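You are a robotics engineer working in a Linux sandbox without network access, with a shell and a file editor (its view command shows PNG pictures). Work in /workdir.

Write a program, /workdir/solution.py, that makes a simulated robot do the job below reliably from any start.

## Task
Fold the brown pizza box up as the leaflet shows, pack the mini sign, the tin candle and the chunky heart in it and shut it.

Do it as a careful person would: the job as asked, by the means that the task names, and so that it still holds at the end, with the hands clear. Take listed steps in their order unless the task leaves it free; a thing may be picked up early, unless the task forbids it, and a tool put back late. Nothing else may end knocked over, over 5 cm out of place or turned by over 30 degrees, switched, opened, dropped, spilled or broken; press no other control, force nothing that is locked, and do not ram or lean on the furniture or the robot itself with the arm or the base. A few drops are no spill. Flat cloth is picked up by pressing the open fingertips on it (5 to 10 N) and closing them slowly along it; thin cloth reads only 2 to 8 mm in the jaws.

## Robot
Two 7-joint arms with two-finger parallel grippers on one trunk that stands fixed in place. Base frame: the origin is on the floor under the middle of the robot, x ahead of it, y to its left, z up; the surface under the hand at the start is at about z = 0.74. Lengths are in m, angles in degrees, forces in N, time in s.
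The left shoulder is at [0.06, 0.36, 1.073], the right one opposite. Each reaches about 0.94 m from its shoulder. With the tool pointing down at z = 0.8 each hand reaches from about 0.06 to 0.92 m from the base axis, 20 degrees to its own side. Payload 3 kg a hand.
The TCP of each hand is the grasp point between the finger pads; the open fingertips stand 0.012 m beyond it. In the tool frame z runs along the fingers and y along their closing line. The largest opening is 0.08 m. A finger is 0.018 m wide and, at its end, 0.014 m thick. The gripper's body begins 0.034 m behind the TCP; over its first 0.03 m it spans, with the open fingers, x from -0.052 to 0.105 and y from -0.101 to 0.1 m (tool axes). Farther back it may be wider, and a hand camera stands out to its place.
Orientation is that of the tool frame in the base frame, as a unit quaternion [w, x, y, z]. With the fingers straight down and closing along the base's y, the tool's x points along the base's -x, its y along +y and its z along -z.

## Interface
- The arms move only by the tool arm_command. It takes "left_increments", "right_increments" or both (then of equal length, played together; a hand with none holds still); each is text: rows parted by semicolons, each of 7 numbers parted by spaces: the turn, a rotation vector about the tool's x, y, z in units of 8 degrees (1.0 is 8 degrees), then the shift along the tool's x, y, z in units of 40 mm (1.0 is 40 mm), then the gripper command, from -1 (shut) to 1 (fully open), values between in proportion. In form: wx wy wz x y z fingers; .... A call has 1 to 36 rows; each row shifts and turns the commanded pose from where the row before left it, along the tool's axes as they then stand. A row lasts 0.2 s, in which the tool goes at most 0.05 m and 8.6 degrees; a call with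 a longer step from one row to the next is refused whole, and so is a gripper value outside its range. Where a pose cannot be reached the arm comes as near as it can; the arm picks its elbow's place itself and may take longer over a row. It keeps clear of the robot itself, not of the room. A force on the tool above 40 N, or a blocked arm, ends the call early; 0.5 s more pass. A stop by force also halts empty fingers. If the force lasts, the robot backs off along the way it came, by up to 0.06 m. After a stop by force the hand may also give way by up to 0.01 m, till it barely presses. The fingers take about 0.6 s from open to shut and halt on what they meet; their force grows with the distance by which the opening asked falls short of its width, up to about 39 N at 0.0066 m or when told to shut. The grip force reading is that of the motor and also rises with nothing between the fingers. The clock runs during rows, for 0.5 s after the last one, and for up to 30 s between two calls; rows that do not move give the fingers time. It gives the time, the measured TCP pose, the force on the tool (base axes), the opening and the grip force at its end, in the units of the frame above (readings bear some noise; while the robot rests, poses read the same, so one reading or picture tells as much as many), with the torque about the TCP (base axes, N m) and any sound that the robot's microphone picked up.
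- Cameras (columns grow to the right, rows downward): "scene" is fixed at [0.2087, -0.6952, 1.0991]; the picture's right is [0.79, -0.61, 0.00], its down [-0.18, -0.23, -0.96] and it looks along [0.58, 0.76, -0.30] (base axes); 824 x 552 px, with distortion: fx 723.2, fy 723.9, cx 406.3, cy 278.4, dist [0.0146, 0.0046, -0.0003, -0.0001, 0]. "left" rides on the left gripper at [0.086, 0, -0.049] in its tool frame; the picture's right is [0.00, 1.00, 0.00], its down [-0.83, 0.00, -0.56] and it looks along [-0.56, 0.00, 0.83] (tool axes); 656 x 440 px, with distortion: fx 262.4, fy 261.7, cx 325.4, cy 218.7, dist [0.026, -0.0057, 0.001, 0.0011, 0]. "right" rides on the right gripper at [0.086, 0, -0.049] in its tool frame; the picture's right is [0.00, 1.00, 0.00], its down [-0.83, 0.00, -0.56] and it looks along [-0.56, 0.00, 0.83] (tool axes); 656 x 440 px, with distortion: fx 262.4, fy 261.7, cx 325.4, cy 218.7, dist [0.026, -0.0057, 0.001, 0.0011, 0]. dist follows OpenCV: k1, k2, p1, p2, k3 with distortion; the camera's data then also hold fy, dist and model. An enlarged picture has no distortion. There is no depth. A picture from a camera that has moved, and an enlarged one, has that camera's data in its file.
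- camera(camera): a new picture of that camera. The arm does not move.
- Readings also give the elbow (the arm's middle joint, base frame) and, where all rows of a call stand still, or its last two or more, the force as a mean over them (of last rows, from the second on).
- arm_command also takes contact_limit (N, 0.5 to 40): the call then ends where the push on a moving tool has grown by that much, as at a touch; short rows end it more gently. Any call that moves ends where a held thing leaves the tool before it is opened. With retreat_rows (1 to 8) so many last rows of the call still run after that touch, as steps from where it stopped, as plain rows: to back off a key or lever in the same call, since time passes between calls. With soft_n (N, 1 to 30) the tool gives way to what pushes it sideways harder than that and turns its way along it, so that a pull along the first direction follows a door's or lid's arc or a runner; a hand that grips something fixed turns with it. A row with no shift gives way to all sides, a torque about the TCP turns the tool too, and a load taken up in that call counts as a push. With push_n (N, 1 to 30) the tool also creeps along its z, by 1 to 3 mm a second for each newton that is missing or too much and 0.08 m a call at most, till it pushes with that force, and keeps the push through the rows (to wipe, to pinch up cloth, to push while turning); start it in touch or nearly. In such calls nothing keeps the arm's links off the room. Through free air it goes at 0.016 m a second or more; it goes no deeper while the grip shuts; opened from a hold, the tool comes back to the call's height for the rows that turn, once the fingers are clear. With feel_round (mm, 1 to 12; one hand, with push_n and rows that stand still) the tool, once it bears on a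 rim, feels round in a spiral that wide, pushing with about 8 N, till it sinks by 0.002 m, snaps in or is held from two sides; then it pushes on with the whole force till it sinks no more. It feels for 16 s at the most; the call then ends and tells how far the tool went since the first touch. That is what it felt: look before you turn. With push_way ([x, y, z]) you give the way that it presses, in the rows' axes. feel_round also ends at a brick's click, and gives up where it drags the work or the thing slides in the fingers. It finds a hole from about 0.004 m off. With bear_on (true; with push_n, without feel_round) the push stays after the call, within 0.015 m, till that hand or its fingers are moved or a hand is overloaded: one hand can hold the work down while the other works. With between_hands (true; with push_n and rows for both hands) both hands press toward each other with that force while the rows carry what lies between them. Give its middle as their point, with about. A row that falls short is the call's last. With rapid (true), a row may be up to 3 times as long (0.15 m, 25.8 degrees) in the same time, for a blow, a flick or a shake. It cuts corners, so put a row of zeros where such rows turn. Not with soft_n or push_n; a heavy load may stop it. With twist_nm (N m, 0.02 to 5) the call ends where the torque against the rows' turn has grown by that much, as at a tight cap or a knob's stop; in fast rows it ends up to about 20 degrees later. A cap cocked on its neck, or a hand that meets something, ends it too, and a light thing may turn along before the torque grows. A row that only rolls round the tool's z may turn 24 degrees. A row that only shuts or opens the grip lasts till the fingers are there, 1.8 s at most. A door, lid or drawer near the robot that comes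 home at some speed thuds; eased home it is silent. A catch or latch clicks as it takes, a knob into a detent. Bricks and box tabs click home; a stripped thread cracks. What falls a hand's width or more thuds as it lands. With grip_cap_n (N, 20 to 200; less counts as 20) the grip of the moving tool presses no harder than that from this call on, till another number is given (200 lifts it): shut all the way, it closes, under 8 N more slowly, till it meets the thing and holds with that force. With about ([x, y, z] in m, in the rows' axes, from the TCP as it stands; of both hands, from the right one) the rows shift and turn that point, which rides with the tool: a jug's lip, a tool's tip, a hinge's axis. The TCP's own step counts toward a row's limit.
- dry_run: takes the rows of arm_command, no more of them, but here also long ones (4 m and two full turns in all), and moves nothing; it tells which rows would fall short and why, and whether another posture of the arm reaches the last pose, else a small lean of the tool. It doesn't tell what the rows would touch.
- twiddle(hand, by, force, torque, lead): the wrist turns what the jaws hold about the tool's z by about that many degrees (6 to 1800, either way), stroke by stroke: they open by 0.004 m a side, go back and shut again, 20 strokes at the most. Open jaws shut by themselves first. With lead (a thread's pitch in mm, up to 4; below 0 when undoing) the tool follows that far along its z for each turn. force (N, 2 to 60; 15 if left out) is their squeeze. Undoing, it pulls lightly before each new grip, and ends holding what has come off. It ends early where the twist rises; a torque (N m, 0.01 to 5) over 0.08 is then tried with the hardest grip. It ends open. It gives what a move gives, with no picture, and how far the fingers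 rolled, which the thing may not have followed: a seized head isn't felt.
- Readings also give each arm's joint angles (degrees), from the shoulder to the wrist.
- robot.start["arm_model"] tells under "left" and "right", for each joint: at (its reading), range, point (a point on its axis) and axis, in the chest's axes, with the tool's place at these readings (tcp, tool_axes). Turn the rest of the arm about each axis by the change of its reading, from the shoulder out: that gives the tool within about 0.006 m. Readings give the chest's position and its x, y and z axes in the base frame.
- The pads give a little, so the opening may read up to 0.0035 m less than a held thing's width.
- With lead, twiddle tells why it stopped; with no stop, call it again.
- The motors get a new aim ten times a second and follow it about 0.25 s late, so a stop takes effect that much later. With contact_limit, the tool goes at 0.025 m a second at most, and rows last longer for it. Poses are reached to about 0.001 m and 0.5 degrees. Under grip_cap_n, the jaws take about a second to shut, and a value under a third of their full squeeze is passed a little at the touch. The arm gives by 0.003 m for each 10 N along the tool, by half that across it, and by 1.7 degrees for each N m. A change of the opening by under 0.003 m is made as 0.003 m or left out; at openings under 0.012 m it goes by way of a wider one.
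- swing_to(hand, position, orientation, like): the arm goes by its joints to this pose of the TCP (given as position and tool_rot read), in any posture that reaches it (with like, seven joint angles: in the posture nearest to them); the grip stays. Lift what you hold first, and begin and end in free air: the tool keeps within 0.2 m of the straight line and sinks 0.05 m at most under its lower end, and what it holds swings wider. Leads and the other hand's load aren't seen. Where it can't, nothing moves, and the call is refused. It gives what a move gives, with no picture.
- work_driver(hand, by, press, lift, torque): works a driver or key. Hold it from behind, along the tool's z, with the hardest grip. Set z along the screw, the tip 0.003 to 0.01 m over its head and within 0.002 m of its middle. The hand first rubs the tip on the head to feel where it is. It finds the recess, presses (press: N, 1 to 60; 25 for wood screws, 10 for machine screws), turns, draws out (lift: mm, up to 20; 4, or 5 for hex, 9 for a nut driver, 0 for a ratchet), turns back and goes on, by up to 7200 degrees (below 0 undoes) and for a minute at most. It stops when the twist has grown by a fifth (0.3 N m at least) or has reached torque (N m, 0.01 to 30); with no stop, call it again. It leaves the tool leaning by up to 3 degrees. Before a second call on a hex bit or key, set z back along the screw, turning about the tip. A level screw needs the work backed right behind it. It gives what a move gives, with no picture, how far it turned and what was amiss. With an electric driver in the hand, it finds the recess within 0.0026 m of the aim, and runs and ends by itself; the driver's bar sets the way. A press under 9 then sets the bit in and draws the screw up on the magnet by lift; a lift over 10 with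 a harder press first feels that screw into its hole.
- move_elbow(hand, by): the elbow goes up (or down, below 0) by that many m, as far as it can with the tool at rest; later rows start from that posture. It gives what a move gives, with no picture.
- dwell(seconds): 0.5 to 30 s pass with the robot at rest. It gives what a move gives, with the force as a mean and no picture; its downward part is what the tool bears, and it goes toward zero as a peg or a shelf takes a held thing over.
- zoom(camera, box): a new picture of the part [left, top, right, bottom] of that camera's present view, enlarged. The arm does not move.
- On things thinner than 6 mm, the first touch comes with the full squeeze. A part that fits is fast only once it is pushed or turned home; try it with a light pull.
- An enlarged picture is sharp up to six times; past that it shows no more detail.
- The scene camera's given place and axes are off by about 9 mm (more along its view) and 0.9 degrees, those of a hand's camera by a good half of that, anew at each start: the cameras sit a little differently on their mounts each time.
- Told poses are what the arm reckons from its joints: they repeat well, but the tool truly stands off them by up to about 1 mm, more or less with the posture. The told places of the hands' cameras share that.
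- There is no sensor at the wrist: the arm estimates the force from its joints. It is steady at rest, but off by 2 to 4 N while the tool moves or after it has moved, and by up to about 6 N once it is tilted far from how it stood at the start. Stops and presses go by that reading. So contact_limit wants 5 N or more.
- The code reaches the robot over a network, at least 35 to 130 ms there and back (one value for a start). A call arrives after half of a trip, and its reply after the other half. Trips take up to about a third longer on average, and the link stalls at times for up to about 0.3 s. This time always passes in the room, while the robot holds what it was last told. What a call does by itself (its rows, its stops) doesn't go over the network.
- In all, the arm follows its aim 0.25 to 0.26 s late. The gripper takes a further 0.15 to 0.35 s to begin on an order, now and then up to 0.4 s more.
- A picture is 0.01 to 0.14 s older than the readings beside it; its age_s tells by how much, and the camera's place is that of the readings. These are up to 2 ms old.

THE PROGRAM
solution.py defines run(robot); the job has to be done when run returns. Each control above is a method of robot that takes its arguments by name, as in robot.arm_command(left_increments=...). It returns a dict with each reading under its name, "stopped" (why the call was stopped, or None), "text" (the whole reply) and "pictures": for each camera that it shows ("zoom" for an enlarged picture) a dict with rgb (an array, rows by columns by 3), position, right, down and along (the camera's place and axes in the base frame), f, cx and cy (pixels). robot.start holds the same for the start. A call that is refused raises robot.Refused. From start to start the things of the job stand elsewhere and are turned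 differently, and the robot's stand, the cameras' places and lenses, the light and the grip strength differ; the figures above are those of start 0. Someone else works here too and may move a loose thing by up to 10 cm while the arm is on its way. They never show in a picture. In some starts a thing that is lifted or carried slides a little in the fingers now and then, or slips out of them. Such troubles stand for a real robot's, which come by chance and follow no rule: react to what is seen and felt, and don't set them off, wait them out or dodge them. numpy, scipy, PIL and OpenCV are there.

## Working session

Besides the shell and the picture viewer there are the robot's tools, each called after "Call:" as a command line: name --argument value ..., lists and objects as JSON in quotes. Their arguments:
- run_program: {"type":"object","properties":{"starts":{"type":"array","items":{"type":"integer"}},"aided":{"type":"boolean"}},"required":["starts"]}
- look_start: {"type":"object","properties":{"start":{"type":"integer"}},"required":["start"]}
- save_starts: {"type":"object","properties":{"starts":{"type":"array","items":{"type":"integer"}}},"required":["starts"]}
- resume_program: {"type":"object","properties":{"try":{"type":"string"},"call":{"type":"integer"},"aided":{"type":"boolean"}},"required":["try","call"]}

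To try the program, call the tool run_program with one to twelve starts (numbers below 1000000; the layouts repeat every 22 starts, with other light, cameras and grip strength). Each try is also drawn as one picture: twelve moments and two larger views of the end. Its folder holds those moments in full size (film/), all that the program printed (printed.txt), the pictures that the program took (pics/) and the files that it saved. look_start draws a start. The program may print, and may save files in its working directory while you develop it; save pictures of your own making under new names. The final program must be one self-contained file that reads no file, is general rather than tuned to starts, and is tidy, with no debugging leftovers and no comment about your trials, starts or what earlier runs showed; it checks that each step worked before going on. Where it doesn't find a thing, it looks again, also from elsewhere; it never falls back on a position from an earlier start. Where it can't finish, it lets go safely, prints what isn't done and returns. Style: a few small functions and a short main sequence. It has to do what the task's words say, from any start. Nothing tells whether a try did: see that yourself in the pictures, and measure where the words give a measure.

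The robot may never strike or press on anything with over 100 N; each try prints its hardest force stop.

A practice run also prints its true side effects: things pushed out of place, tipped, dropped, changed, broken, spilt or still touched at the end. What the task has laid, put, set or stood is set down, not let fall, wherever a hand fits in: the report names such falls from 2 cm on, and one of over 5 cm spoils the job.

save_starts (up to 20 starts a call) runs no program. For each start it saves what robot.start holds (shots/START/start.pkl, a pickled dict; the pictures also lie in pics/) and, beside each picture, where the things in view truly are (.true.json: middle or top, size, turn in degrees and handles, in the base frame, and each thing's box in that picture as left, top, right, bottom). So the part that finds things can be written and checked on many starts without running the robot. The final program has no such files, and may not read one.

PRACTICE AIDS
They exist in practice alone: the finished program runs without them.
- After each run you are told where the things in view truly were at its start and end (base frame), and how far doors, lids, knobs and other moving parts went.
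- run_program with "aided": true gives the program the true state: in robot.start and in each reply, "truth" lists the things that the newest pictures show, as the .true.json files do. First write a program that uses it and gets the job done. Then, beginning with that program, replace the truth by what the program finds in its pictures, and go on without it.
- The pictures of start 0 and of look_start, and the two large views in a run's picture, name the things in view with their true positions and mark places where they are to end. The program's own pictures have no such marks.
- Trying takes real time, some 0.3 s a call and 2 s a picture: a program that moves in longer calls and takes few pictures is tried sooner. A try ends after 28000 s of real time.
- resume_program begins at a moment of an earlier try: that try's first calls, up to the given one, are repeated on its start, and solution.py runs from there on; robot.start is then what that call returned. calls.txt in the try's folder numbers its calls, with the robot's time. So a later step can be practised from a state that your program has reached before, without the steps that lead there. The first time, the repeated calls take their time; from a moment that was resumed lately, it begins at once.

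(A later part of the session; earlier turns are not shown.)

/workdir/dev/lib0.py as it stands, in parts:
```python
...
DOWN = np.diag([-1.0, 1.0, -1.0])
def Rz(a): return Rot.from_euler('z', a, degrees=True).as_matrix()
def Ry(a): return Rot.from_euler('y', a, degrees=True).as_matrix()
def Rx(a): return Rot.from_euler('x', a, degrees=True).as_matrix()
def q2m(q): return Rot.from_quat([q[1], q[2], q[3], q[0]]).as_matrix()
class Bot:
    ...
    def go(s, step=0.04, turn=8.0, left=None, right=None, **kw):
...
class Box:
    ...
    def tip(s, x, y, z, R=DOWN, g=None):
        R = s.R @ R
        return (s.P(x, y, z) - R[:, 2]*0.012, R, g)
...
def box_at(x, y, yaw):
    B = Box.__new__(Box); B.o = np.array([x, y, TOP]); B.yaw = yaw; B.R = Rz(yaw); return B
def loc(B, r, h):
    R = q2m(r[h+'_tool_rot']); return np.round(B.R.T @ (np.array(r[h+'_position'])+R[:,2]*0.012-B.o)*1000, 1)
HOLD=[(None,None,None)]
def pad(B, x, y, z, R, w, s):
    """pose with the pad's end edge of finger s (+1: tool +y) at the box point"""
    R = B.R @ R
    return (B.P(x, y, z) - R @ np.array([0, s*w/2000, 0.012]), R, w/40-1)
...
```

```bash
cd /workdir; cat > dev/kin.py <<'E'
"""Offline arm model (own approximation of a Panda pair) for reach and clearance studies."""
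import numpy as np, mujoco
from scipy.spatial.transform import Rotation as Rot
from lib0 import Rx,Ry,Rz,DOWN,box_at
DH=[(0,0,0),(0,0,-90),(0,0.316,90),(0.0825,0,90),(-0.0825,0.384,-90),(0,0,90),(0.088,0,90)]
LO=np.array([-164,-99,-164,6,-164,-33,-209.]);HI=np.array([164,99,164,174,164,179,119.])
def tof(h,q):
    s=1 if h=='right' else -1
    return np.array([s*q[0],q[1],s*q[2],-q[3],s*q[4],180-q[5],s*(q[6]+45)])
def frames(h,q):
    T=np.eye(4);T[:3,3]=[0.06,-0.36 if h=='right' else 0.36,1.073];out=[]
    for (a,d,al),t in zip(DH,np.radians(tof(h,q))):
        ca,sa=np.cos(np.radians(al)),np.sin(np.radians(al));c,s=np.cos(t),np.sin(t)
        T=T@np.array([[c,-s,0,a],[s*ca,c*ca,-sa,-d*sa],[s*sa,c*sa,ca,d*ca],[0,0,0,1]]);out.append(T)
    E=np.eye(4);E[:3,:3]=Rz(135 if h=='right' else -135);E[2,3]=0.207
    return out+[T@E]
def jac(h,F):
    s=1 if h=='right' else -1; sg=[s,1,s,-1,s,-1,s]; p=F[7][:3,3]
    return np.array([np.r_[np.cross(F[i][:3,2],p-F[i][:3,3]),F[i][:3,2]]*sg[i] for i in range(7)]).T
Q0={'left':np.array([13.8,-5.4,5,137,0.7,48.4,18.4]),'right':np.array([4.6,2.9,5.1,118.1,-0.3,59,9.8])}
def ik(h,p,R,q,n=40):
    q=q.copy()
    for _ in range(n):
        F=frames(h,q);e=np.r_[p-F[7][:3,3],0.3*Rot.from_matrix(R@F[7][:3,:3].T).as_rotvec()]
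        if np.linalg.norm(e)<2e-4: break
        J=jac(h,F);J[3:]*=0.3
        d=np.degrees(J.T@np.linalg.solve(J@J.T+2e-4*np.eye(6),e)); d*=min(1,8/np.abs(d).max())
        q=np.clip(q+d,LO,HI)
    return q,np.linalg.norm(e)
def travel(h,p,R,q=None,spin=None):
    """follow a straight path from q; spin = total turn about vertical (deg) to fix the way round"""
    q=Q0[h] if q is None else q
    T=frames(h,q)[7];p0,R0=T[:3,3],T[:3,:3]
    if spin is not None:
        for a in np.linspace(0,spin,8)[1:]: q,_=ik(h,p0,Rz(a)@R0,q,8)
        R0=Rz(spin)@R0
    rv=Rot.from_matrix(R@R0.T).as_rotvec();n=int(max(np.linalg.norm(p-p0)/0.04,np.linalg.norm(rv)/0.15))+1
    for t in np.linspace(0,1,n+1)[1:]: q,e=ik(h,p0+(p-p0)*t,Rot.from_rotvec(rv*t).as_matrix()@R0,q,40 if t==1 else 5)
    return q,e
# (frame, type, size, pos, axis) ; frame 7 = tool
PARTS=[(3,'capsule',[.06,.04],[0,0,0],'z'),(4,'capsule',[.058,.05],[0,0,-.26],'z'),(4,'capsule',[.04,.07],[0,.075,-.12],'z'),(4,'cylinder',[.05,.045],[0,.085,0],'y'),
 (5,'cylinder',[.048,.05],[0,0,.006],'z'),(5,'cylinder',[.045,.066],[.088,.015,0],'y'),(5,'box',[.044,.04,.04],[.044,0,0],'z'),
 (6,'cylinder',[.044,.028],[0,0,.08],'z'),
 (7,'box',[.03,.1,.033],[0,0,-.067],'z'),(7,'box',[.012,.02,.02],[-.04,0,-.06],'z'),(7,'box',[.016,.016,.016],[.092,0,-.058],'z'),(7,'box',[.03,.006,.006],[.06,0,-.085],'z')]
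NAMES=['elbow','fore1','fore2','wrist5','wrist6a','wrist6b','wrist6c','link7','body','block','cam','stalk','f+','f-']
def build():
    x='<mujoco><worldbody>'
    for h in 'lr':
        for i,(f,t,s,p,a) in enumerate(PARTS+[(7,'box',[.009,.007,.023],0,0)]*2):
            x+=f'<body mocap="true"><geom name="{h}{i}" type="{t}" size="{" ".join(map(str,s))}"/></body>'
    m=mujoco.MjModel.from_xml_string(x+'</worldbody></mujoco>');return m,mujoco.MjData(m)
M,D=build();N=len(PARTS)+2
def place(k,h,q,w):
    F=frames(h,q)
    for i,(f,t,s,p,a) in enumerate(PARTS+[(7,0,0,[0,sg*(w/2+.007),-.011],'z') for sg in (1,-1)]):
        T=F[f];R=T[:3,:3]@(Rx(90) if a=='y' else np.eye(3));D.mocap_pos[k*N+i]=T[:3,3]+T[:3,:3]@np.array(p)
        qq=Rot.from_matrix(R).as_quat();D.mocap_quat[k*N+i]=qq[[3,0,1,2]]
def gap(ql,qr,wl=0,wr=0):
    place(0,'left',ql,wl);place(1,'right',qr,wr);mujoco.mj_kinematics(M,D);best=(1,)
    for i in range(N):
        for j in range(N):
            if np.linalg.norm(D.geom_xpos[i]-D.geom_xpos[N+j])-M.geom_rbound[i]-M.geom_rbound[N+j]>best[0]: continue
            d=mujoco.mj_geomDistance(M,D,i,N+j,0.3,None)
            if d<best[0]: best=(d,NAMES[i],NAMES[j])
    return (round(best[0]*1000),)+best[1:]
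def slack(h,q):
    """mm of reach left, and the nearest joint limit in degrees"""
    F=frames(h,q);return round((0.7165-np.linalg.norm(F[4][:3,3]-F[0][:3,3]))*1000),int(np.minimum(q-LO,HI-q)[[0,1,2,4,5,6]].min())
if __name__=='__main__':
    np.set_printoptions(precision=4,suppress=True)
    for h in Q0: print(frames(h,Q0[h])[7])
    print(frames('right',np.array([12.9, 50.8, 17.8, 96.0, 0.9, 29.9, -73.6]))[7])
    B=box_at(.613,.017,6.3)
    from lib0 import pad
    l=pad(B,-129,20,15,Ry(-2.5)@Rx(-15)@Rz(-90)@DOWN,80,-1); r=B.tip(30,-25,5.7,Rx(15)@Rz(90)@DOWN)
    ql,e=travel('left',*l[:2]);qr,e2=travel('right',*r[:2]);print(ql,e,qr,e2,gap(ql,qr,.08,.08),slack('left',ql),slack('right',qr))
E
cd dev; python3 kin.py; MUJOCO_GL=osmesa python3 -c "
import mujoco
m=mujoco.MjModel.from_xml_string('<mujoco/>');r=mujoco.Renderer(m,64,64);print('osmesa ok',mujoco.__version__)" 2>&1 | tail -1
```

```text
[[-1.     -0.0015 -0.0006  0.5165]
 [-0.0015  1.     -0.0008  0.2042]
 [ 0.0006 -0.0008 -1.      0.9949]
 [ 0.      0.      0.      1.    ]]
[[-1.     -0.0008  0.0002  0.6102]
 [-0.0008  1.      0.     -0.2666]
 [-0.0002  0.     -1.      1.0505]
 [ 0.      0.      0.      1.    ]]
[[ 0.1123 -0.9933 -0.0262  0.6512]
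 [-0.9599 -0.1153  0.2557 -0.0071]
 [-0.257  -0.0036 -0.9664  0.7568]
 [ 0.      0.      0.      1.    ]]
[ 12.662   35.3847  19.8277 128.6227  -3.0071   7.0282 -53.09  ] 1.2959115407487665e-05 [  7.6623  51.6373  23.323   97.2419  -7.4318  29.538  -67.9781] 2.005258595192036e-05 (1, 'body', 'block') (260, 40) (128, 47)
AttributeError: 'NoneType' object has no attribute 'glGetError'
```

```bash
cd /workdir; ls; ls dev; cat dev/lib0.py
```

```text
dev
pics
runs
shots
solution.py
start0
kin.py
lib0.py
m1.jpg
m2.jpg
mont.py
ortho.py
import cv2, json, pickle, numpy as np
from scipy.spatial.transform import Rotation as Rot, Slerp
np.set_printoptions(precision=4, suppress=True, linewidth=160)
DOWN = np.diag([-1.0, 1.0, -1.0])
def Rz(a): return Rot.from_euler('z', a, degrees=True).as_matrix()
def Ry(a): return Rot.from_euler('y', a, degrees=True).as_matrix()
def Rx(a): return Rot.from_euler('x', a, degrees=True).as_matrix()
def q2m(q): return Rot.from_quat([q[1], q[2], q[3], q[0]]).as_matrix()
class Bot:
    def __init__(s, robot):
        s.r = robot; s.last = robot.start; s.g = {h: robot.start[h+'_width']/0.04-1 for h in ('left','right')}
        s.cmd = {h: s.pose(h) for h in ('left','right')}
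    def sync(s, h): s.cmd[h] = s.pose(h)
    def pose(s, h): return np.array(s.last[h+'_position']), q2m(s.last[h+'_tool_rot'])
    def rows(s, h, way, step=0.04, turn=8.0):
        p, R = s.cmd[h]; out = []; g = s.g[h]
        for w in way:
            p1, R1, g1 = w
            p1 = p if p1 is None else np.array(p1, float); R1 = R if R1 is None else R1; g1 = g if g1 is None else g1
            rv = Rot.from_matrix(R.T @ R1).as_rotvec()
            n = max(1, int(np.ceil(max(np.linalg.norm(p1-p)/step, np.degrees(np.linalg.norm(rv))/turn))))
            d = (p1-p)/n
            for i in range(n):
                out.append(list(np.degrees(rv/n)/8) + list(R.T @ d/0.04) + [g1])
                R = R @ Rot.from_rotvec(rv/n).as_matrix()
            p, g = p1, g1
        s.g[h] = g; s.cmd[h] = (p, R)
        return out
    def go(s, step=0.04, turn=8.0, left=None, right=None, **kw):
        rows = {h: s.rows(h, w, step, turn) for h, w in (('left', left), ('right', right)) if w}
        n = max(len(r) for r in rows.values())
        for h, r in rows.items(): r += [[0]*6+[s.g[h]]]*(n-len(r))
        for i in range(0, n, 36):
            a = {h+'_increments': ';'.join(' '.join('%.5f' % v for v in x) for x in r[i:i+36]) for h, r in rows.items()}
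            s.last = s.r.arm_command(**a, **kw)
            extra = [l for l in s.last['text'].split('chest axes')[-1].split('\n')[1:] if not l.startswith('stops so far')]
            if extra and not kw: print('   !!', extra)
            if s.last['stopped'] or 'push_n' in kw or extra:
                for h in rows: s.sync(h)
            if s.last['stopped']: break
        return s.last
TOP = 0.74
class Box:
    def __init__(s, truth):
        T = {t['name']: t for t in truth}
        s.o = np.array(T['brown pizza box']['centre'][:2]+[TOP]); s.yaw = T['brown pizza box']['yaw']+180
        pts = {'brown pizza box lid flap':(0,-332.1),'brown pizza box lid':(0,-226.3),'brown pizza box inner wall':(0,170),'brown pizza box right side':(-110.6,0),'brown pizza box left side':(110.6,0),'brown pizza box':(0,0),'brown pizza box right front ear':(-110.5,117.4),'brown pizza box front wall':(0,115.8),'brown pizza box right lid wing':(-100.8,-229.4),'brown pizza box left lid wing':(100.8,-229.4),'brown pizza box back wall':(0,-115.8)}
        if all(abs(t.get('now',0))<1 for t in truth):
            A = np.array([v for k,v in pts.items() if k in T])/1000; B = np.array([T[k]['centre'][:2] for k in pts if k in T])
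            a = A-A.mean(0); b = B-B.mean(0)
            s.yaw = np.degrees(np.arctan2((a[:,0]*b[:,1]-a[:,1]*b[:,0]).sum(), (a*b).sum()))
            s.o[:2] = B.mean(0)-Rz(s.yaw)[:2,:2]@A.mean(0)
        s.R = Rz(s.yaw)
    def P(s, x, y, z): return s.o + s.R @ np.array([x, y, z])/1000
    def tip(s, x, y, z, R=DOWN, g=None):
        R = s.R @ R
        return (s.P(x, y, z) - R[:, 2]*0.012, R, g)
def state(robot, cam='scene', tag=''):
    r = robot.camera(camera=cam)
    T = r.get('truth', [])
    bx = [t for t in T if t['name']=='brown pizza box']
    print(tag, {t['name'][16:]: t['now'] for t in T if 'now' in t and abs(t['now'])>0.6}, [(t['centre'], t['yaw'], t['tilt']) for t in bx])
    return T
def F(r, h): return np.array(r[h+'_wrist_force'])
def box_at(x, y, yaw):
    B = Box.__new__(Box); B.o = np.array([x, y, TOP]); B.yaw = yaw; B.R = Rz(yaw); return B
def loc(B, r, h):
    R = q2m(r[h+'_tool_rot']); return np.round(B.R.T @ (np.array(r[h+'_position'])+R[:,2]*0.012-B.o)*1000, 1)
HOLD=[(None,None,None)]
def pad(B, x, y, z, R, w, s):
    """pose with the pad's end edge of finger s (+1: tool +y) at the box point"""
    R = B.R @ R
    return (B.P(x, y, z) - R @ np.array([0, s*w/2000, 0.012]), R, w/40-1)
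def padloc(B, r, h, s):
    R = q2m(r[h+'_tool_rot']); return np.round(B.R.T @ (np.array(r[h+'_position'])+R@np.array([0,s*r[h+'_width']/2,0.012])-B.o)*1000, 1)

def rebox(B, T):
    N = Box(T); B.o = N.o; B.yaw = N.yaw; B.R = N.R
def ang(T, n): return [t['now'] for t in T if t['name']=='brown pizza box '+n] or [None]
```

```bash
cd /workdir; cat dev/kin.py; cat dev/ortho.py; cat solution.py | tail -60
```

```text
"""Offline arm model (own approximation of a Panda pair) for reach and clearance studies."""
import numpy as np, mujoco
from scipy.spatial.transform import Rotation as Rot
from lib0 import Rx,Ry,Rz,DOWN,box_at
DH=[(0,0,0),(0,0,-90),(0,0.316,90),(0.0825,0,90),(-0.0825,0.384,-90),(0,0,90),(0.088,0,90)]
LO=np.array([-164,-99,-164,6,-164,-33,-209.]);HI=np.array([164,99,164,174,164,179,119.])
def tof(h,q):
    s=1 if h=='right' else -1
    return np.array([s*q[0],q[1],s*q[2],-q[3],s*q[4],180-q[5],s*(q[6]+45)])
def frames(h,q):
    T=np.eye(4);T[:3,3]=[0.06,-0.36 if h=='right' else 0.36,1.073];out=[]
    for (a,d,al),t in zip(DH,np.radians(tof(h,q))):
        ca,sa=np.cos(np.radians(al)),np.sin(np.radians(al));c,s=np.cos(t),np.sin(t)
        T=T@np.array([[c,-s,0,a],[s*ca,c*ca,-sa,-d*sa],[s*sa,c*sa,ca,d*ca],[0,0,0,1]]);out.append(T)
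    E=np.eye(4);E[:3,:3]=Rz(135 if h=='right' else -135);E[2,3]=0.207
    return out+[T@E]
def jac(h,F):
    s=1 if h=='right' else -1; sg=[s,1,s,-1,s,-1,s]; p=F[7][:3,3]
    return np.array([np.r_[np.cross(F[i][:3,2],p-F[i][:3,3]),F[i][:3,2]]*sg[i] for i in range(7)]).T
Q0={'left':np.array([13.8,-5.4,5,137,0.7,48.4,18.4]),'right':np.array([4.6,2.9,5.1,118.1,-0.3,59,9.8])}
def ik(h,p,R,q,n=40):
    q=q.copy()
    for _ in range(n):
        F=frames(h,q);e=np.r_[p-F[7][:3,3],0.3*Rot.from_matrix(R@F[7][:3,:3].T).as_rotvec()]
        if np.linalg.norm(e)<2e-4: break
        J=jac(h,F);J[3:]*=0.3
        d=np.degrees(J.T@np.linalg.solve(J@J.T+2e-4*np.eye(6),e)); d*=min(1,8/np.abs(d).max())
        q=np.clip(q+d,LO,HI)
    return q,np.linalg.norm(e)
def travel(h,p,R,q=None,spin=None):
    """follow a straight path from q; spin = total turn about vertical (deg) to fix the way round"""
    q=Q0[h] if q is None else q
    T=frames(h,q)[7];p0,R0=T[:3,3],T[:3,:3]
    if spin is not None:
        for a in np.linspace(0,spin,8)[1:]: q,_=ik(h,p0,Rz(a)@R0,q,8)
        R0=Rz(spin)@R0
    rv=Rot.from_matrix(R@R0.T).as_rotvec();n=int(max(np.linalg.norm(p-p0)/0.04,np.linalg.norm(rv)/0.15))+1
    for t in np.linspace(0,1,n+1)[1:]: q,e=ik(h,p0+(p-p0)*t,Rot.from_rotvec(rv*t).as_matrix()@R0,q,40 if t==1 else 5)
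    return q,e
# (frame, type, size, pos, axis) ; frame 7 = tool
PARTS=[(3,'capsule',[.06,.04],[0,0,0],'z'),(4,'capsule',[.058,.05],[0,0,-.26],'z'),(4,'capsule',[.04,.07],[0,.075,-.12],'z'),(4,'cylinder',[.05,.045],[0,.085,0],'y'),
 (5,'cylinder',[.048,.05],[0,0,.006],'z'),(5,'cylinder',[.045,.066],[.088,.015,0],'y'),(5,'box',[.044,.04,.04],[.044,0,0],'z'),
 (6,'cylinder',[.044,.028],[0,0,.08],'z'),
 (7,'box',[.03,.1,.033],[0,0,-.067],'z'),(7,'box',[.012,.02,.02],[-.04,0,-.06],'z'),(7,'box',[.016,.016,.016],[.092,0,-.058],'z'),(7,'box',[.03,.006,.006],[.06,0,-.085],'z')]
NAMES=['elbow','fore1','fore2','wrist5','wrist6a','wrist6b','wrist6c','link7','body','block','cam','stalk','f+','f-']
def build():
    x='<mujoco><worldbody>'
    for h in 'lr':
        for i,(f,t,s,p,a) in enumerate(PARTS+[(7,'box',[.009,.007,.023],0,0)]*2):
            x+=f'<body mocap="true"><geom name="{h}{i}" type="{t}" size="{" ".join(map(str,s))}"/></body>'
    m=mujoco.MjModel.from_xml_string(x+'</worldbody></mujoco>');return m,mujoco.MjData(m)
M,D=build();N=len(PARTS)+2
def place(k,h,q,w):
    F=frames(h,q)
    for i,(f,t,s,p,a) in enumerate(PARTS+[(7,0,0,[0,sg*(w/2+.007),-.011],'z') for sg in (1,-1)]):
        T=F[f];R=T[:3,:3]@(Rx(90) if a=='y' else np.eye(3));D.mocap_pos[k*N+i]=T[:3,3]+T[:3,:3]@np.array(p)
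        qq=Rot.from_matrix(R).as_quat();D.mocap_quat[k*N+i]=qq[[3,0,1,2]]
def gap(ql,qr,wl=0,wr=0):
    place(0,'left',ql,wl);place(1,'right',qr,wr);mujoco.mj_kinematics(M,D);best=(1,)
    for i in range(N):
        for j in range(N):
            if np.linalg.norm(D.geom_xpos[i]-D.geom_xpos[N+j])-M.geom_rbound[i]-M.geom_rbound[N+j]>best[0]: continue
            d=mujoco.mj_geomDistance(M,D,i,N+j,0.3,None)
            if d<best[0]: best=(d,NAMES[i],NAMES[j])
    return (round(best[0]*1000),)+best[1:]
def slack(h,q):
    """mm of reach left, and the nearest joint limit in degrees"""
    F=frames(h,q);return round((0.7165-np.linalg.norm(F[4][:3,3]-F[0][:3,3]))*1000),int(np.minimum(q-LO,HI-q)[[0,1,2,4,5,6]].min())
if __name__=='__main__':
    np.set_printoptions(precision=4,suppress=True)
    for h in Q0: print(frames(h,Q0[h])[7])
    print(frames('right',np.array([12.9, 50.8, 17.8, 96.0, 0.9, 29.9, -73.6]))[7])
    B=box_at(.613,.017,6.3)
    from lib0 import pad
    l=pad(B,-129,20,15,Ry(-2.5)@Rx(-15)@Rz(-90)@DOWN,80,-1); r=B.tip(30,-25,5.7,Rx(15)@Rz(90)@DOWN)
    ql,e=travel('left',*l[:2]);qr,e2=travel('right',*r[:2]);print(ql,e,qr,e2,gap(ql,qr,.08,.08),slack('left',ql),slack('right',qr))
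import cv2,json,numpy as np
def load(f):
    c=json.load(open(f.replace('.png','.json'))); c={k:(np.array(v) if isinstance(v,list) else v) for k,v in c.items()}
    c['rgb']=cv2.imread(f)[:,:,::-1].copy(); return c
def project(c,P):
    d=P-c['position']; z=d@c['along']; x=d@c['right']/z; y=d@c['down']/z
    if 'dist' in c:
        k1,k2,p1,p2,k3=c['dist']; r=x*x+y*y; f=1+k1*r+k2*r*r+k3*r**3
        x,y=x*f+2*p1*x*y+p2*(r+2*x*x), y*f+p1*(r+2*y*y)+2*p2*x*y
    return np.stack([x*c['f']+c['cx'],y*c.get('fy',c['f'])+c['cy']],-1)
        T = {t['name']: t for t in truth}
        s.o = np.array(T['brown pizza box']['centre'][:2]+[TOP]); s.yaw = T['brown pizza box']['yaw']+180
        pts = {'brown pizza box lid flap':(0,-332.1),'brown pizza box lid':(0,-226.3),'brown pizza box inner wall':(0,170),'brown pizza box right side':(-110.6,0),'brown pizza box left side':(110.6,0),'brown pizza box':(0,0),'brown pizza box right front ear':(-110.5,117.4),'brown pizza box front wall':(0,115.8),'brown pizza box right lid wing':(-100.8,-229.4),'brown pizza box left lid wing':(100.8,-229.4),'brown pizza box back wall':(0,-115.8)}
        if all(abs(t.get('now',0))<1 for t in truth):
            A = np.array([v for k,v in pts.items() if k in T])/1000; B = np.array([T[k]['centre'][:2] for k in pts if k in T])
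            a = A-A.mean(0); b = B-B.mean(0)
            s.yaw = np.degrees(np.arctan2((a[:,0]*b[:,1]-a[:,1]*b[:,0]).sum(), (a*b).sum()))
            s.o[:2] = B.mean(0)-Rz(s.yaw)[:2,:2]@A.mean(0)
        s.R = Rz(s.yaw)
    def P(s, x, y, z): return s.o + s.R @ np.array([x, y, z])/1000
    def tip(s, x, y, z, R=DOWN, g=None):
        R = s.R @ R
        return (s.P(x, y, z) - R[:, 2]*0.012, R, g)
def state(robot, cam='scene', tag=''):
    r = robot.camera(camera=cam)
    T = r.get('truth', [])
    bx = [t for t in T if t['name']=='brown pizza box']
    print(tag, {t['name'][16:]: t['now'] for t in T if 'now' in t and abs(t['now'])>0.6}, [(t['centre'], t['yaw'], t['tilt']) for t in bx])
    return T
def F(r, h): return np.array(r[h+'_wrist_force'])
def box_at(x, y, yaw):
    B = Box.__new__(Box); B.o = np.array([x, y, TOP]); B.yaw = yaw; B.R = Rz(yaw); return B
def loc(B, r, h):
    R = q2m(r[h+'_tool_rot']); return np.round(B.R.T @ (np.array(r[h+'_position'])+R[:,2]*0.012-B.o)*1000, 1)
HOLD=[(None,None,None)]
def pad(B, x, y, z, R, w, s):
    """pose with the pad's end edge of finger s (+1: tool +y) at the box point"""
    R = B.R @ R
    return (B.P(x, y, z) - R @ np.array([0, s*w/2000, 0.012]), R, w/40-1)
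def padloc(B, r, h, s):
    R = q2m(r[h+'_tool_rot']); return np.round(B.R.T @ (np.array(r[h+'_position'])+R@np.array([0,s*r[h+'_width']/2,0.012])-B.o)*1000, 1)

def rebox(B, T):
    N = Box(T); B.o = N.o; B.yaw = N.yaw; B.R = N.R
def ang(T, n): return [t['now'] for t in T if t['name']=='brown pizza box '+n] or [None]
def run(robot):
    b = Bot(robot); B = Box(robot.start['truth'])
    def L(x,z,lean=0,g=-1,y=0): 
        R=B.R@Ry(lean)@Rz(180)@DOWN if 0 else B.R@Ry(lean)@DOWN
        return (B.P(x,y,z)-R@np.array([0.009,0,0.012]),R,g)
    RH = Ry(-20)@DOWN
    r = b.go(right=[B.tip(-70,0,100,RH,1),B.tip(-70,0,10,RH,1)], left=[L(142,100),L(142,8)])
    print(loc(B,r,'right'),loc(B,r,'left'))
    r = b.go(right=HOLD*4, push_n=28, bear_on=True, push_way=list((B.R@RH).T@[0,0,-1]))
    def rep(tag,pic=True):
        r=b.last; T=robot.camera(camera='right')['truth'] if pic else None
        print(tag,loc(B,r,'left'), F(r,'left'),loc(B,r,'right'),F(r,'right'),*((ang(T,'left side'),T[0]['centre'],T[0]['yaw'],T[0]['tilt']) if pic else ()))
        return T
    robot.camera(camera='scene')
    for g,over,step in ((-1,8,0.003),(1,8,0.003),(1,12,0.003),(-1,12,0.003),(1,8,0.01),(1,5,0.003)):
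        b.go(left=[L(142,15,0,g),L(142,5,0,g)]+HOLD*2)
        b.go(left=[L(142,0,0,g),L(134.6-over,0,0,g)]+HOLD,step=0.004); rep((g,over,step),False)
        arc=lambda z:L(86.6+np.sqrt(48**2-z*z)-over,z,0,g)
        b.go(left=[arc(z) for z in (5,10,14)]+HOLD,step=step); T=rep('    up')
        a=ang(T,'left side')[0]
        if a>3: b.go(left=[L(142,14,0,g)],step=0.02)
        b.go(left=[L(142,25,0,g),L(120,25,0,g),L(120,1,0,g),L(120,25,0,g)],step=0.01)
        T=rep('    flat'); 
        for t in T: t['now']=0
        rebox(B,T)
```

View /workdir/start0/pics/000_scene.png

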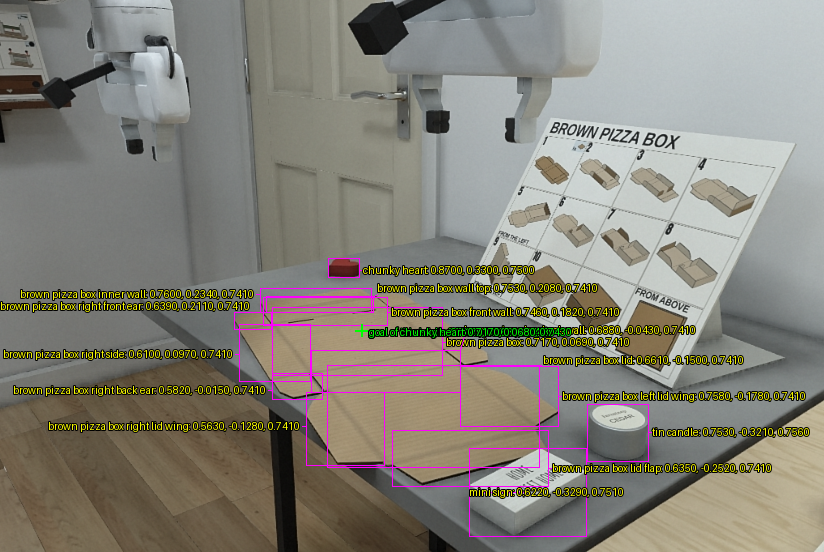

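```bash
cd /workdir; ls runs runs/* | head -80; ls pics shots/19 shots/19/pics; cat shots/19/pics/000_scene.true.json | head -c 5000
```

```text
runs:
003_start21
004_start21
005_start19
006_start19
007_start19
008_start19
009_start19
010_start19
011_start19
012_start19
013_start19
014_start19
015_start19
016_start19
017_start21
018_start6

runs/003_start21:
calls.txt
film
film.png
pics
printed.txt
solution.py

runs/004_start21:
calls.txt
film
film.png
pics
printed.txt
solution.py
truth.json

runs/005_start19:
calls.txt
film
film.png
pics
printed.txt
solution.py

runs/006_start19:
calls.txt
film
film.png
pics
printed.txt
solution.py

runs/007_start19:
calls.txt
film
film.png
pics
printed.txt
solution.py

runs/008_start19:
calls.txt
film
film.png
pics
printed.txt
solution.py

runs/009_start19:
calls.txt
film
film.png
pics
printed.txt
solution.py

runs/010_start19:
calls.txt
film
film.png
pics
pics:

shots/19:
pics
start.pkl

shots/19/pics:
000_left.json
000_left.png
000_left.true.json
000_right.json
000_right.png
000_right.true.json
000_scene.json
000_scene.png
000_scene.true.json
{"time_s": 0.0, "things": [{"name": "brown pizza box", "centre": [0.608, 0.016, 0.741], "size": [0.173, 0.183, 0.003], "yaw": -173.0, "tilt": 0, "foot_top_z": [0.74, 0.743], "box": [251, 311, 442, 418]}, {"name": "mini sign", "centre": [0.538, -0.375, 0.751], "size": [0.09, 0.05, 0.022], "yaw": -118.0, "tilt": 0, "foot_top_z": [0.74, 0.762], "box": [495, 236, 559, 270]}, {"name": "brown pizza box inside", "top": [0.608, 0.014, 0.743], "size": [0.146, 0.146], "yaw": -173.0}, {"name": "tin candle", "centre": [0.875, -0.31, 0.756], "size": [0.053, 0.053, 0.032], "yaw": -101.0, "tilt": 0, "foot_top_z": [0.74, 0.772], "box": [321, 206, 352, 234]}, {"name": "chunky heart", "centre": [0.712, 0.261, 0.75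], "size": [0.056, 0.051, 0.02], "yaw": -158.0, "tilt": 0, "foot_top_z": [0.74, 0.76], "box": [116, 407, 170, 453]}, {"name": "brown pizza box wall top", "centre": [0.591, 0.158, 0.741], "moves": "turns", "axis": [0.99, 0.12, 0.0], "pivot": [0.592, 0.155, 0.741], "now": -0.0, "shut_open": [90.0, 0.0], "box": [225, 401, 355, 447]}, {"name": "brown pizza box inner wall", "centre": [0.588, 0.185, 0.741], "handles": [[0.586, 0.2, 0.741]], "moves": "turns", "axis": [0.99, 0.12, 0.0], "pivot": [0.591, 0.161, 0.741], "now": 0.0, "shut_open": [90.0, 0.0], "box": [201, 404, 351, 473]}, {"name": "brown pizza box front wall", "centre": [0.594, 0.131, 0.741], "moves": "turns", "axis": [0.99, 0.12, 0.0], "pivot": [0.597, 0.107, 0.741], "now": -0.0, "shut_open": [90.0, 0.0], "box": [225, 379, 378, 444]}, {"name": "brown pizza box right front ear", "centre": [0.484, 0.12, 0.741], "handles": [[0.486, 0.143, 0.741]], "moves": "turns", "axis": [0.99, 0.12, 0.0], "pivot": [0.487, 0.09, 0.741], "now": -0.0, "shut_open": [90.0, 0.0], "box": [356, 416, 416, 458]}, {"name": "brown pizza box left front ear", "centre": [0.704, 0.146, 0.741], "handles": [[0.692, 0.167, 0.741]], "moves": "turns", "axis": [0.99, 0.12, 0.0], "pivot": [0.708, 0.117, 0.741], "now": -0.0, "shut_open": [90.0, 0.0], "box": [197, 368, 250, 406]}, {"name": "brown pizza box right lid wing", "centre": [0.535, -0.224, 0.741], "handles": [[0.523, -0.236, 0.741]], "moves": "turns", "axis": [-0.12, 0.99, 0.0], "pivot": [0.553, -0.218, 0.741], "now": 0.0, "shut_open": [90.0, 0.0], "box": [453, 271, 514, 320]}, {"name": "brown pizza box right side", "centre": [0.498, 0.003, 0.741], "moves": "turns", "axis": [-0.12, 0.99, 0.0], "pivot": [0.522, 0.006, 0.741], "now": 0.0, "shut_open": [90.0, 0.0], "box": [379, 339, 474, 428]}, {"name":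 "brown pizza box right back ear", "centre": [0.512, -0.111, 0.741], "handles": [[0.519, -0.131, 0.741]], "moves": "turns", "axis": [-0.99, -0.12, 0.0], "pivot": [0.508, -0.085, 0.741], "now": 0.0, "shut_open": [90.0, 0.0], "box": [443, 320, 482, 347]}, {"name": "brown pizza box left side", "centre": [0.718, 0.029, 0.741], "moves": "turns", "axis": [0.12, -0.99, 0.0], "pivot": [0.694, 0.026, 0.741], "now": 0.0, "shut_open": [90.0, 0.0], "box": [220, 304, 327, 378]}, {"name": "brown pizza box lid", "centre": [0.635, -0.209, 0.741], "moves": "turns", "axis": [-0.99, -0.12, 0.0], "pivot": [0.625, -0.123, 0.741], "now": 0.0, "shut_open": [90.0, 0.0], "box": [348, 251, 494, 320]}, {"name": "brown pizza box back wall", "centre": [0.622, -0.099, 0.741], "moves": "turns", "axis": [-0.99, -0.12, 0.0], "pivot": [0.619, -0.075, 0.741], "now": -0.0, "shut_open": [90.0, 0.0], "box": [329, 295, 455, 338]}]}
```

```bash
cd /workdir; cat >> dev/lib0.py <<'EOF'
class Crease:
    """frame on a hinge line: u outward, v along, z up (mm)"""
    def __init__(s, B, x, y, deg):
        s.o = B.P(x, y, 0); s.R = B.R @ Rz(deg)
    def P(s, u, v, z): return s.o + s.R @ np.array([u, v, z])/1000
    def corner(s, u, z, v=0, lean=0, g=None):
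        R = s.R @ Ry(lean) @ Rz(180) @ DOWN
        return (s.P(u, v, z) - R @ np.array([-0.009, 0, 0.012]), R, g)
    def at(s, r, h):
        R = q2m(r[h+'_tool_rot']); return np.round(s.R.T @ (np.array(r[h+'_position'])+R@np.array([-0.009,0,0.012])-s.o)*1000, 1)
    def arc(s, th, L, v=0, g=None, lap=8, lean=0):
        c, n = np.cos(np.radians(th)), np.sin(np.radians(th))
        if th < 90: return s.corner(L*c+1.5*n, max(0.5, 1.5+L*n-1.5*c-lap), v, lean, g)
        return s.corner((L-lap)*c+1.5*n, 1.5+(L-lap)*n-1.5*c, v, lean, g)
def spin(b, h, deg, z=None):
    p, R = b.cmd[h]
    return [(p, Rz(a)@R, None) for a in np.linspace(0, deg, 4)[1:]]
def show(robot, cam, tag, names=None):
    T = robot.camera(camera=cam)['truth']; bx = [t for t in T if t['name']=='brown pizza box']
    print(tag, {t['name'][16:]: t['now'] for t in T if 'now' in t and abs(t['now'])>0.6}, *[(t['centre'][:3], t['yaw'], t['tilt']) for t in bx])
    return T
EOF
cat dev/lib0.py > solution.py; cat >> solution.py <<'EOF'
def run(robot):
    b = Bot(robot); B = Box(robot.start['truth'])
    C = Crease(B, 86.6, 0, 0)
    RH = Ry(-22)@DOWN
    b.go(left=spin(b,'left',-180))
    r = b.go(right=[B.tip(-55,0,100,RH,1),B.tip(-55,0,10,RH,1)], left=[C.corner(56,100,g=1),C.corner(56,6)])
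    print(loc(B,r,'right'),C.at(r,'left'), r['left_joint angles'])
    r = b.go(right=HOLD*4, push_n=28, bear_on=True, push_way=list((B.R@RH).T@[0,0,-1]))
    def rep(tag):
        r=b.last; print(tag, C.at(r,'left'), np.round(C.R.T@F(r,'left'),1), loc(B,r,'right'), np.round(C.R.T@F(r,'right'),1), r['stopped'], r['time'])
    b.go(left=[C.corner(56,0),C.corner(48,0)]+HOLD,step=0.004); rep('near')
    b.go(left=HOLD*6, push_n=14, push_way=[-1,0,0]); rep('bite')
    p,R=b.cmd['left']
    b.go(left=[(p+[0,0,0.018],R,None)], step=0.003, push_n=14, push_way=[-1,0,0]); rep('lift'); show(robot,'left','lift')
    th=40
    for top in (60,90,110,130,150,165,178):
        b.go(left=[C.arc(a,48) for a in np.linspace(th,top,int((top-th)/8)+2)]+HOLD*2, step=0.01); rep(top); show(robot,'left','  held')
        th=max(0.6*(top-10)-15,15)
        b.go(left=[C.arc(a,48) for a in np.linspace(top,th,int((top-th)/8)+2)]+HOLD*2, step=0.01); rep('  back'); show(robot,'left','  rest')
EOF
```

```text
(no output)
```

Call:
run_program --starts '[19]' --aided true

```text
start 19: the program ran to its end; ended at 62 s after 35 calls; force stops 0; side effects: shipper is still touched; picture: runs/019_start19/film.png
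truly, at the start (base frame, m): brown pizza box middle [0.608, 0.016, 0.741], turned -173.0 degrees; mini sign middle [0.538, -0.375, 0.751], turned -118.0 degrees; brown pizza box inside top [0.608, 0.014, 0.743], turned -173.0 degrees; tin candle middle [0.875, -0.31, 0.756], turned -101.0 degrees; chunky heart middle [0.712, 0.261, 0.75], turned -158.0 degrees; brown pizza box wall top middle [0.591, 0.158, 0.741], turned to -0.0 degrees (shut 90.0, open 0.0); brown pizza box inner wall middle [0.588, 0.185, 0.741], turned to 0.0 degrees (shut 90.0, open 0.0); brown pizza box front wall middle [0.594, 0.131, 0.741], turned to -0.0 degrees (shut 90.0, open 0.0); brown pizza box right front ear middle [0.484, 0.12, 0.741], turned to -0.0 degrees (shut 90.0, open 0.0); brown pizza box left front ear middle [0.704, 0.146, 0.741], turned to -0.0 degrees (shut 90.0, open 0.0); brown pizza box right lid wing middle [0.535, -0.224, 0.741], turned to 0.0 degrees (shut 90.0, open 0.0); brown pizza box right side middle [0.498, 0.003, 0.741], turned to 0.0 degrees (shut 90.0, open 0.0); brown pizza box right back ear middle [0.512, -0.111, 0.741], turned to 0.0 degrees (shut 90.0, open 0.0); brown pizza box left side middle [0.718, 0.029, 0.741], turned to 0.0 degrees (shut 90.0, open 0.0); brown pizza box lid middle [0.635, -0.209, 0.741], turned to 0.0 degrees (shut 90.0, open 0.0); brown pizza box back wall middle [0.622, -0.099, 0.741], turned to -0.0 degrees (shut 90.0, open 0.0)
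truly, at the end (base frame, m): brown pizza box middle [0.609, 0.017, 0.741], turned -173.0 degrees; brown pizza box inside top [0.609, 0.016, 0.743], turned -173.0 degrees; tin candle middle [0.875, -0.31, 0.756], turned -101.0 degrees; chunky heart middle [0.712, 0.261, 0.75], turned -158.0 degrees; brown pizza box left side middle [0.719, 0.03, 0.742], turned to 1.9 degrees (shut 90.0, open 0.0); brown pizza box right side middle [0.499, 0.004, 0.742], turned to 0.2 degrees (shut 90.0, open 0.0); brown pizza box left back ear middle [0.732, -0.084, 0.742], turned to 0.0 degrees (shut 90.0, open 0.0); brown pizza box right back ear middle [0.513, -0.11, 0.742], turned to 0.1 degrees (shut 90.0, open 0.0); brown pizza box right front ear middle [0.485, 0.121, 0.742], turned to 0.0 degrees (shut 90.0, open 0.0); brown pizza box left front ear middle [0.705, 0.147, 0.742], turned to -0.0 degrees (shut 90.0, open 0.0); brown pizza box back wall middle [0.622, -0.098, 0.741], turned to 0.0 degrees (shut 90.0, open 0.0); brown pizza box front wall middle [0.595, 0.132, 0.742], turned to 0.0 degrees (shut 90.0, open 0.0); brown pizza box wall top middle [0.592, 0.16, 0.742], turned to -0.0 degrees (shut 90.0, open 0.0); brown pizza box inner wall middle [0.589, 0.186, 0.742], turned to -0.0 degrees (shut 90.0, open 0.0); box leaflet middle [0.925, -0.014, 0.873], turned -83.0 degrees; brown pizza box right lid wing middle [0.536, -0.222, 0.742], turned to 0.0 degrees (shut 90.0, open 0.0)
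truly, parts that move: brown pizza box wall top turns from 90 (shut) to 0 (open) degrees: -0 at the start, -0 to -0 on the way, -0 at the end; brown pizza box inner wall turns from 90 (shut) to 0 (open) degrees: 0 at the start, 0 to 0 on the way, -0 at the end; brown pizza box front wall turns from 90 (shut) to 0 (open) degrees: -0 at the start, -0 to -0 on the way, 0 at the end; brown pizza box right front ear turns from 90 (shut) to 0 (open) degrees: -0 at the start, -0 to -0 on the way, 0 at the end; brown pizza box left front ear turns from 90 (shut) to 0 (open) degrees: -0 at the start, -0 to -0 on the way, -0 at the end; brown pizza box right lid wing turns from 90 (shut) to 0 (open) degrees: 0 at the start, 0 to 0 on the way, 0 at the end; brown pizza box right side turns from 90 (shut) to 0 (open) degrees: 0 at the start, 0 to 0.2 on the way, 0.2 at the end; brown pizza box right back ear turns from 90 (shut) to 0 (open) degrees: 0 at the start, 0 to 0.1 on the way, 0.1 at the end
.4 -4.8 28. ] None 12.9
lift [41.7 -0.8 18.8] [ 1.1 -0.5  0.8] [-55.2   0.8   6.7] [-5.7 -5.  28.4] None 14.8
lift {'left side': 1.8} ([0.608, 0.017, 0.741], -173.0, 0)
60 [25.8  0.5 34.3] [ 0.2 -1.5  1.1] [-55.1   0.9   6.7] [-4.9 -4.8 27.5] None 16.7
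  held {'left side': 1.8} ([0.608, 0.017, 0.741], -173.0, 0)
  back [46.8  0.4  4.3] [ 0.8 -1.   2.2] [-55.1   0.9   6.7] [-4.8 -4.6 27.5] None 19.1
  rest {'left side': 1.2} ([0.608, 0.017, 0.741], -173.0, 0)
90 [ 1.7  0.8 41.9] [ 1.6 -0.1  0.3] [-55.    1.    6.7] [-4.9 -5.3 28.3] None 22.4
  held {'left side': 1.9} ([0.608, 0.017, 0.741], -173.0, 0)
  back [40.9  1.  18.8] [ 0.4  0.6 -0.4] [-54.9   1.    6.7] [-4.3 -4.9 27.8] None 25.2
  rest {'left side': 1.9} ([0.608, 0.017, 0.741], -173.0, 0)
110 [-12.1   0.8  40.1] [ 0.  -0.8  1.8] [-54.8   1.    6.7] [-4.1 -4.7 27.8] None 28.5
  held {'left side': 1.9} ([0.608, 0.017, 0.741], -173.0, 0)
  back [34.7  1.  26.6] [ 1.6 -0.8  1.6] [-54.6   0.9   6.9] [-4.  -4.6 27.5] None 31.5
  rest {'left side': 1.9} ([0.608, 0.017, 0.741], -173.0, 0)
130 [-24.5   1.2  33.7] [ 2.4 -0.4  1. ] [-54.5   1.    6.9] [-3.8 -4.4 27.4] None 35.0
  held {'left side': 1.9} ([0.608, 0.017, 0.741], -173.0, 0)
  back [27.7  0.7 33.5] [-0.4 -1.5  0.7] [-54.5   1.    6.9] [-3.5 -4.4 27.5] None 38.2
  rest {'left side': 1.9} ([0.609, 0.017, 0.741], -173.0, 0)
150 [-32.    1.2  24.5] [ 0.9 -0.2  2.2] [-54.3   1.1   6.9] [-0.4 -5.3 28.8] None 42.5
  held {'left side': 1.9} ([0.609, 0.017, 0.741], -173.0, 0)
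  back [18.8  0.8 38. ] [-0.4  0.3  1.2] [-54.2   1.2   6.9] [-4.7 -5.  27.8] None 46.0
  rest {'left side': 1.9} ([0.609, 0.017, 0.741], -173.0, 0)
   !! ['stopped in row 16 (right hand): the arm was blocked (hand on something outside); the commanded pose is now the measured one']
165 [-37.3   1.   14.2] [ 0.8  0.  -0.2] [-54.3   1.3   7.4] [-0.6 -1.8  5.9] stopped in row 16 (right hand): the arm was blocked (hand on something outside); the commanded pose is now the measured one 50.1
  held {'left side': 1.9} ([0.609, 0.017, 0.741], -173.0, 0)
  back [10.8  0.3 40.4] [ 0.6 -0.6 -0.9] [-54.1   1.7   7.2] [ 1.  -1.1  3.4] None 53.9
  rest {'left side': 1.9} ([0.609, 0.017, 0.741], -173.0, 0)
178 [-40.1  -0.1   4.6] [ 1.6 -0.3  1.4] [-54.2   1.6   7.2] [ 0.6 -1.4  3.6] None 58.3
  held {'left side': 1.9} ([0.609, 0.017, 0.741], -173.0, 0)
  back [ 4.6  0.2 40.6] [ 0.6 -2.   1.2] [-54.2   1.6   7.2] [ 0.9 -1.1  3.4] None 61.9
  rest {'left side': 1.9} ([0.609, 0.017, 0.741], -173.0, 0)
```

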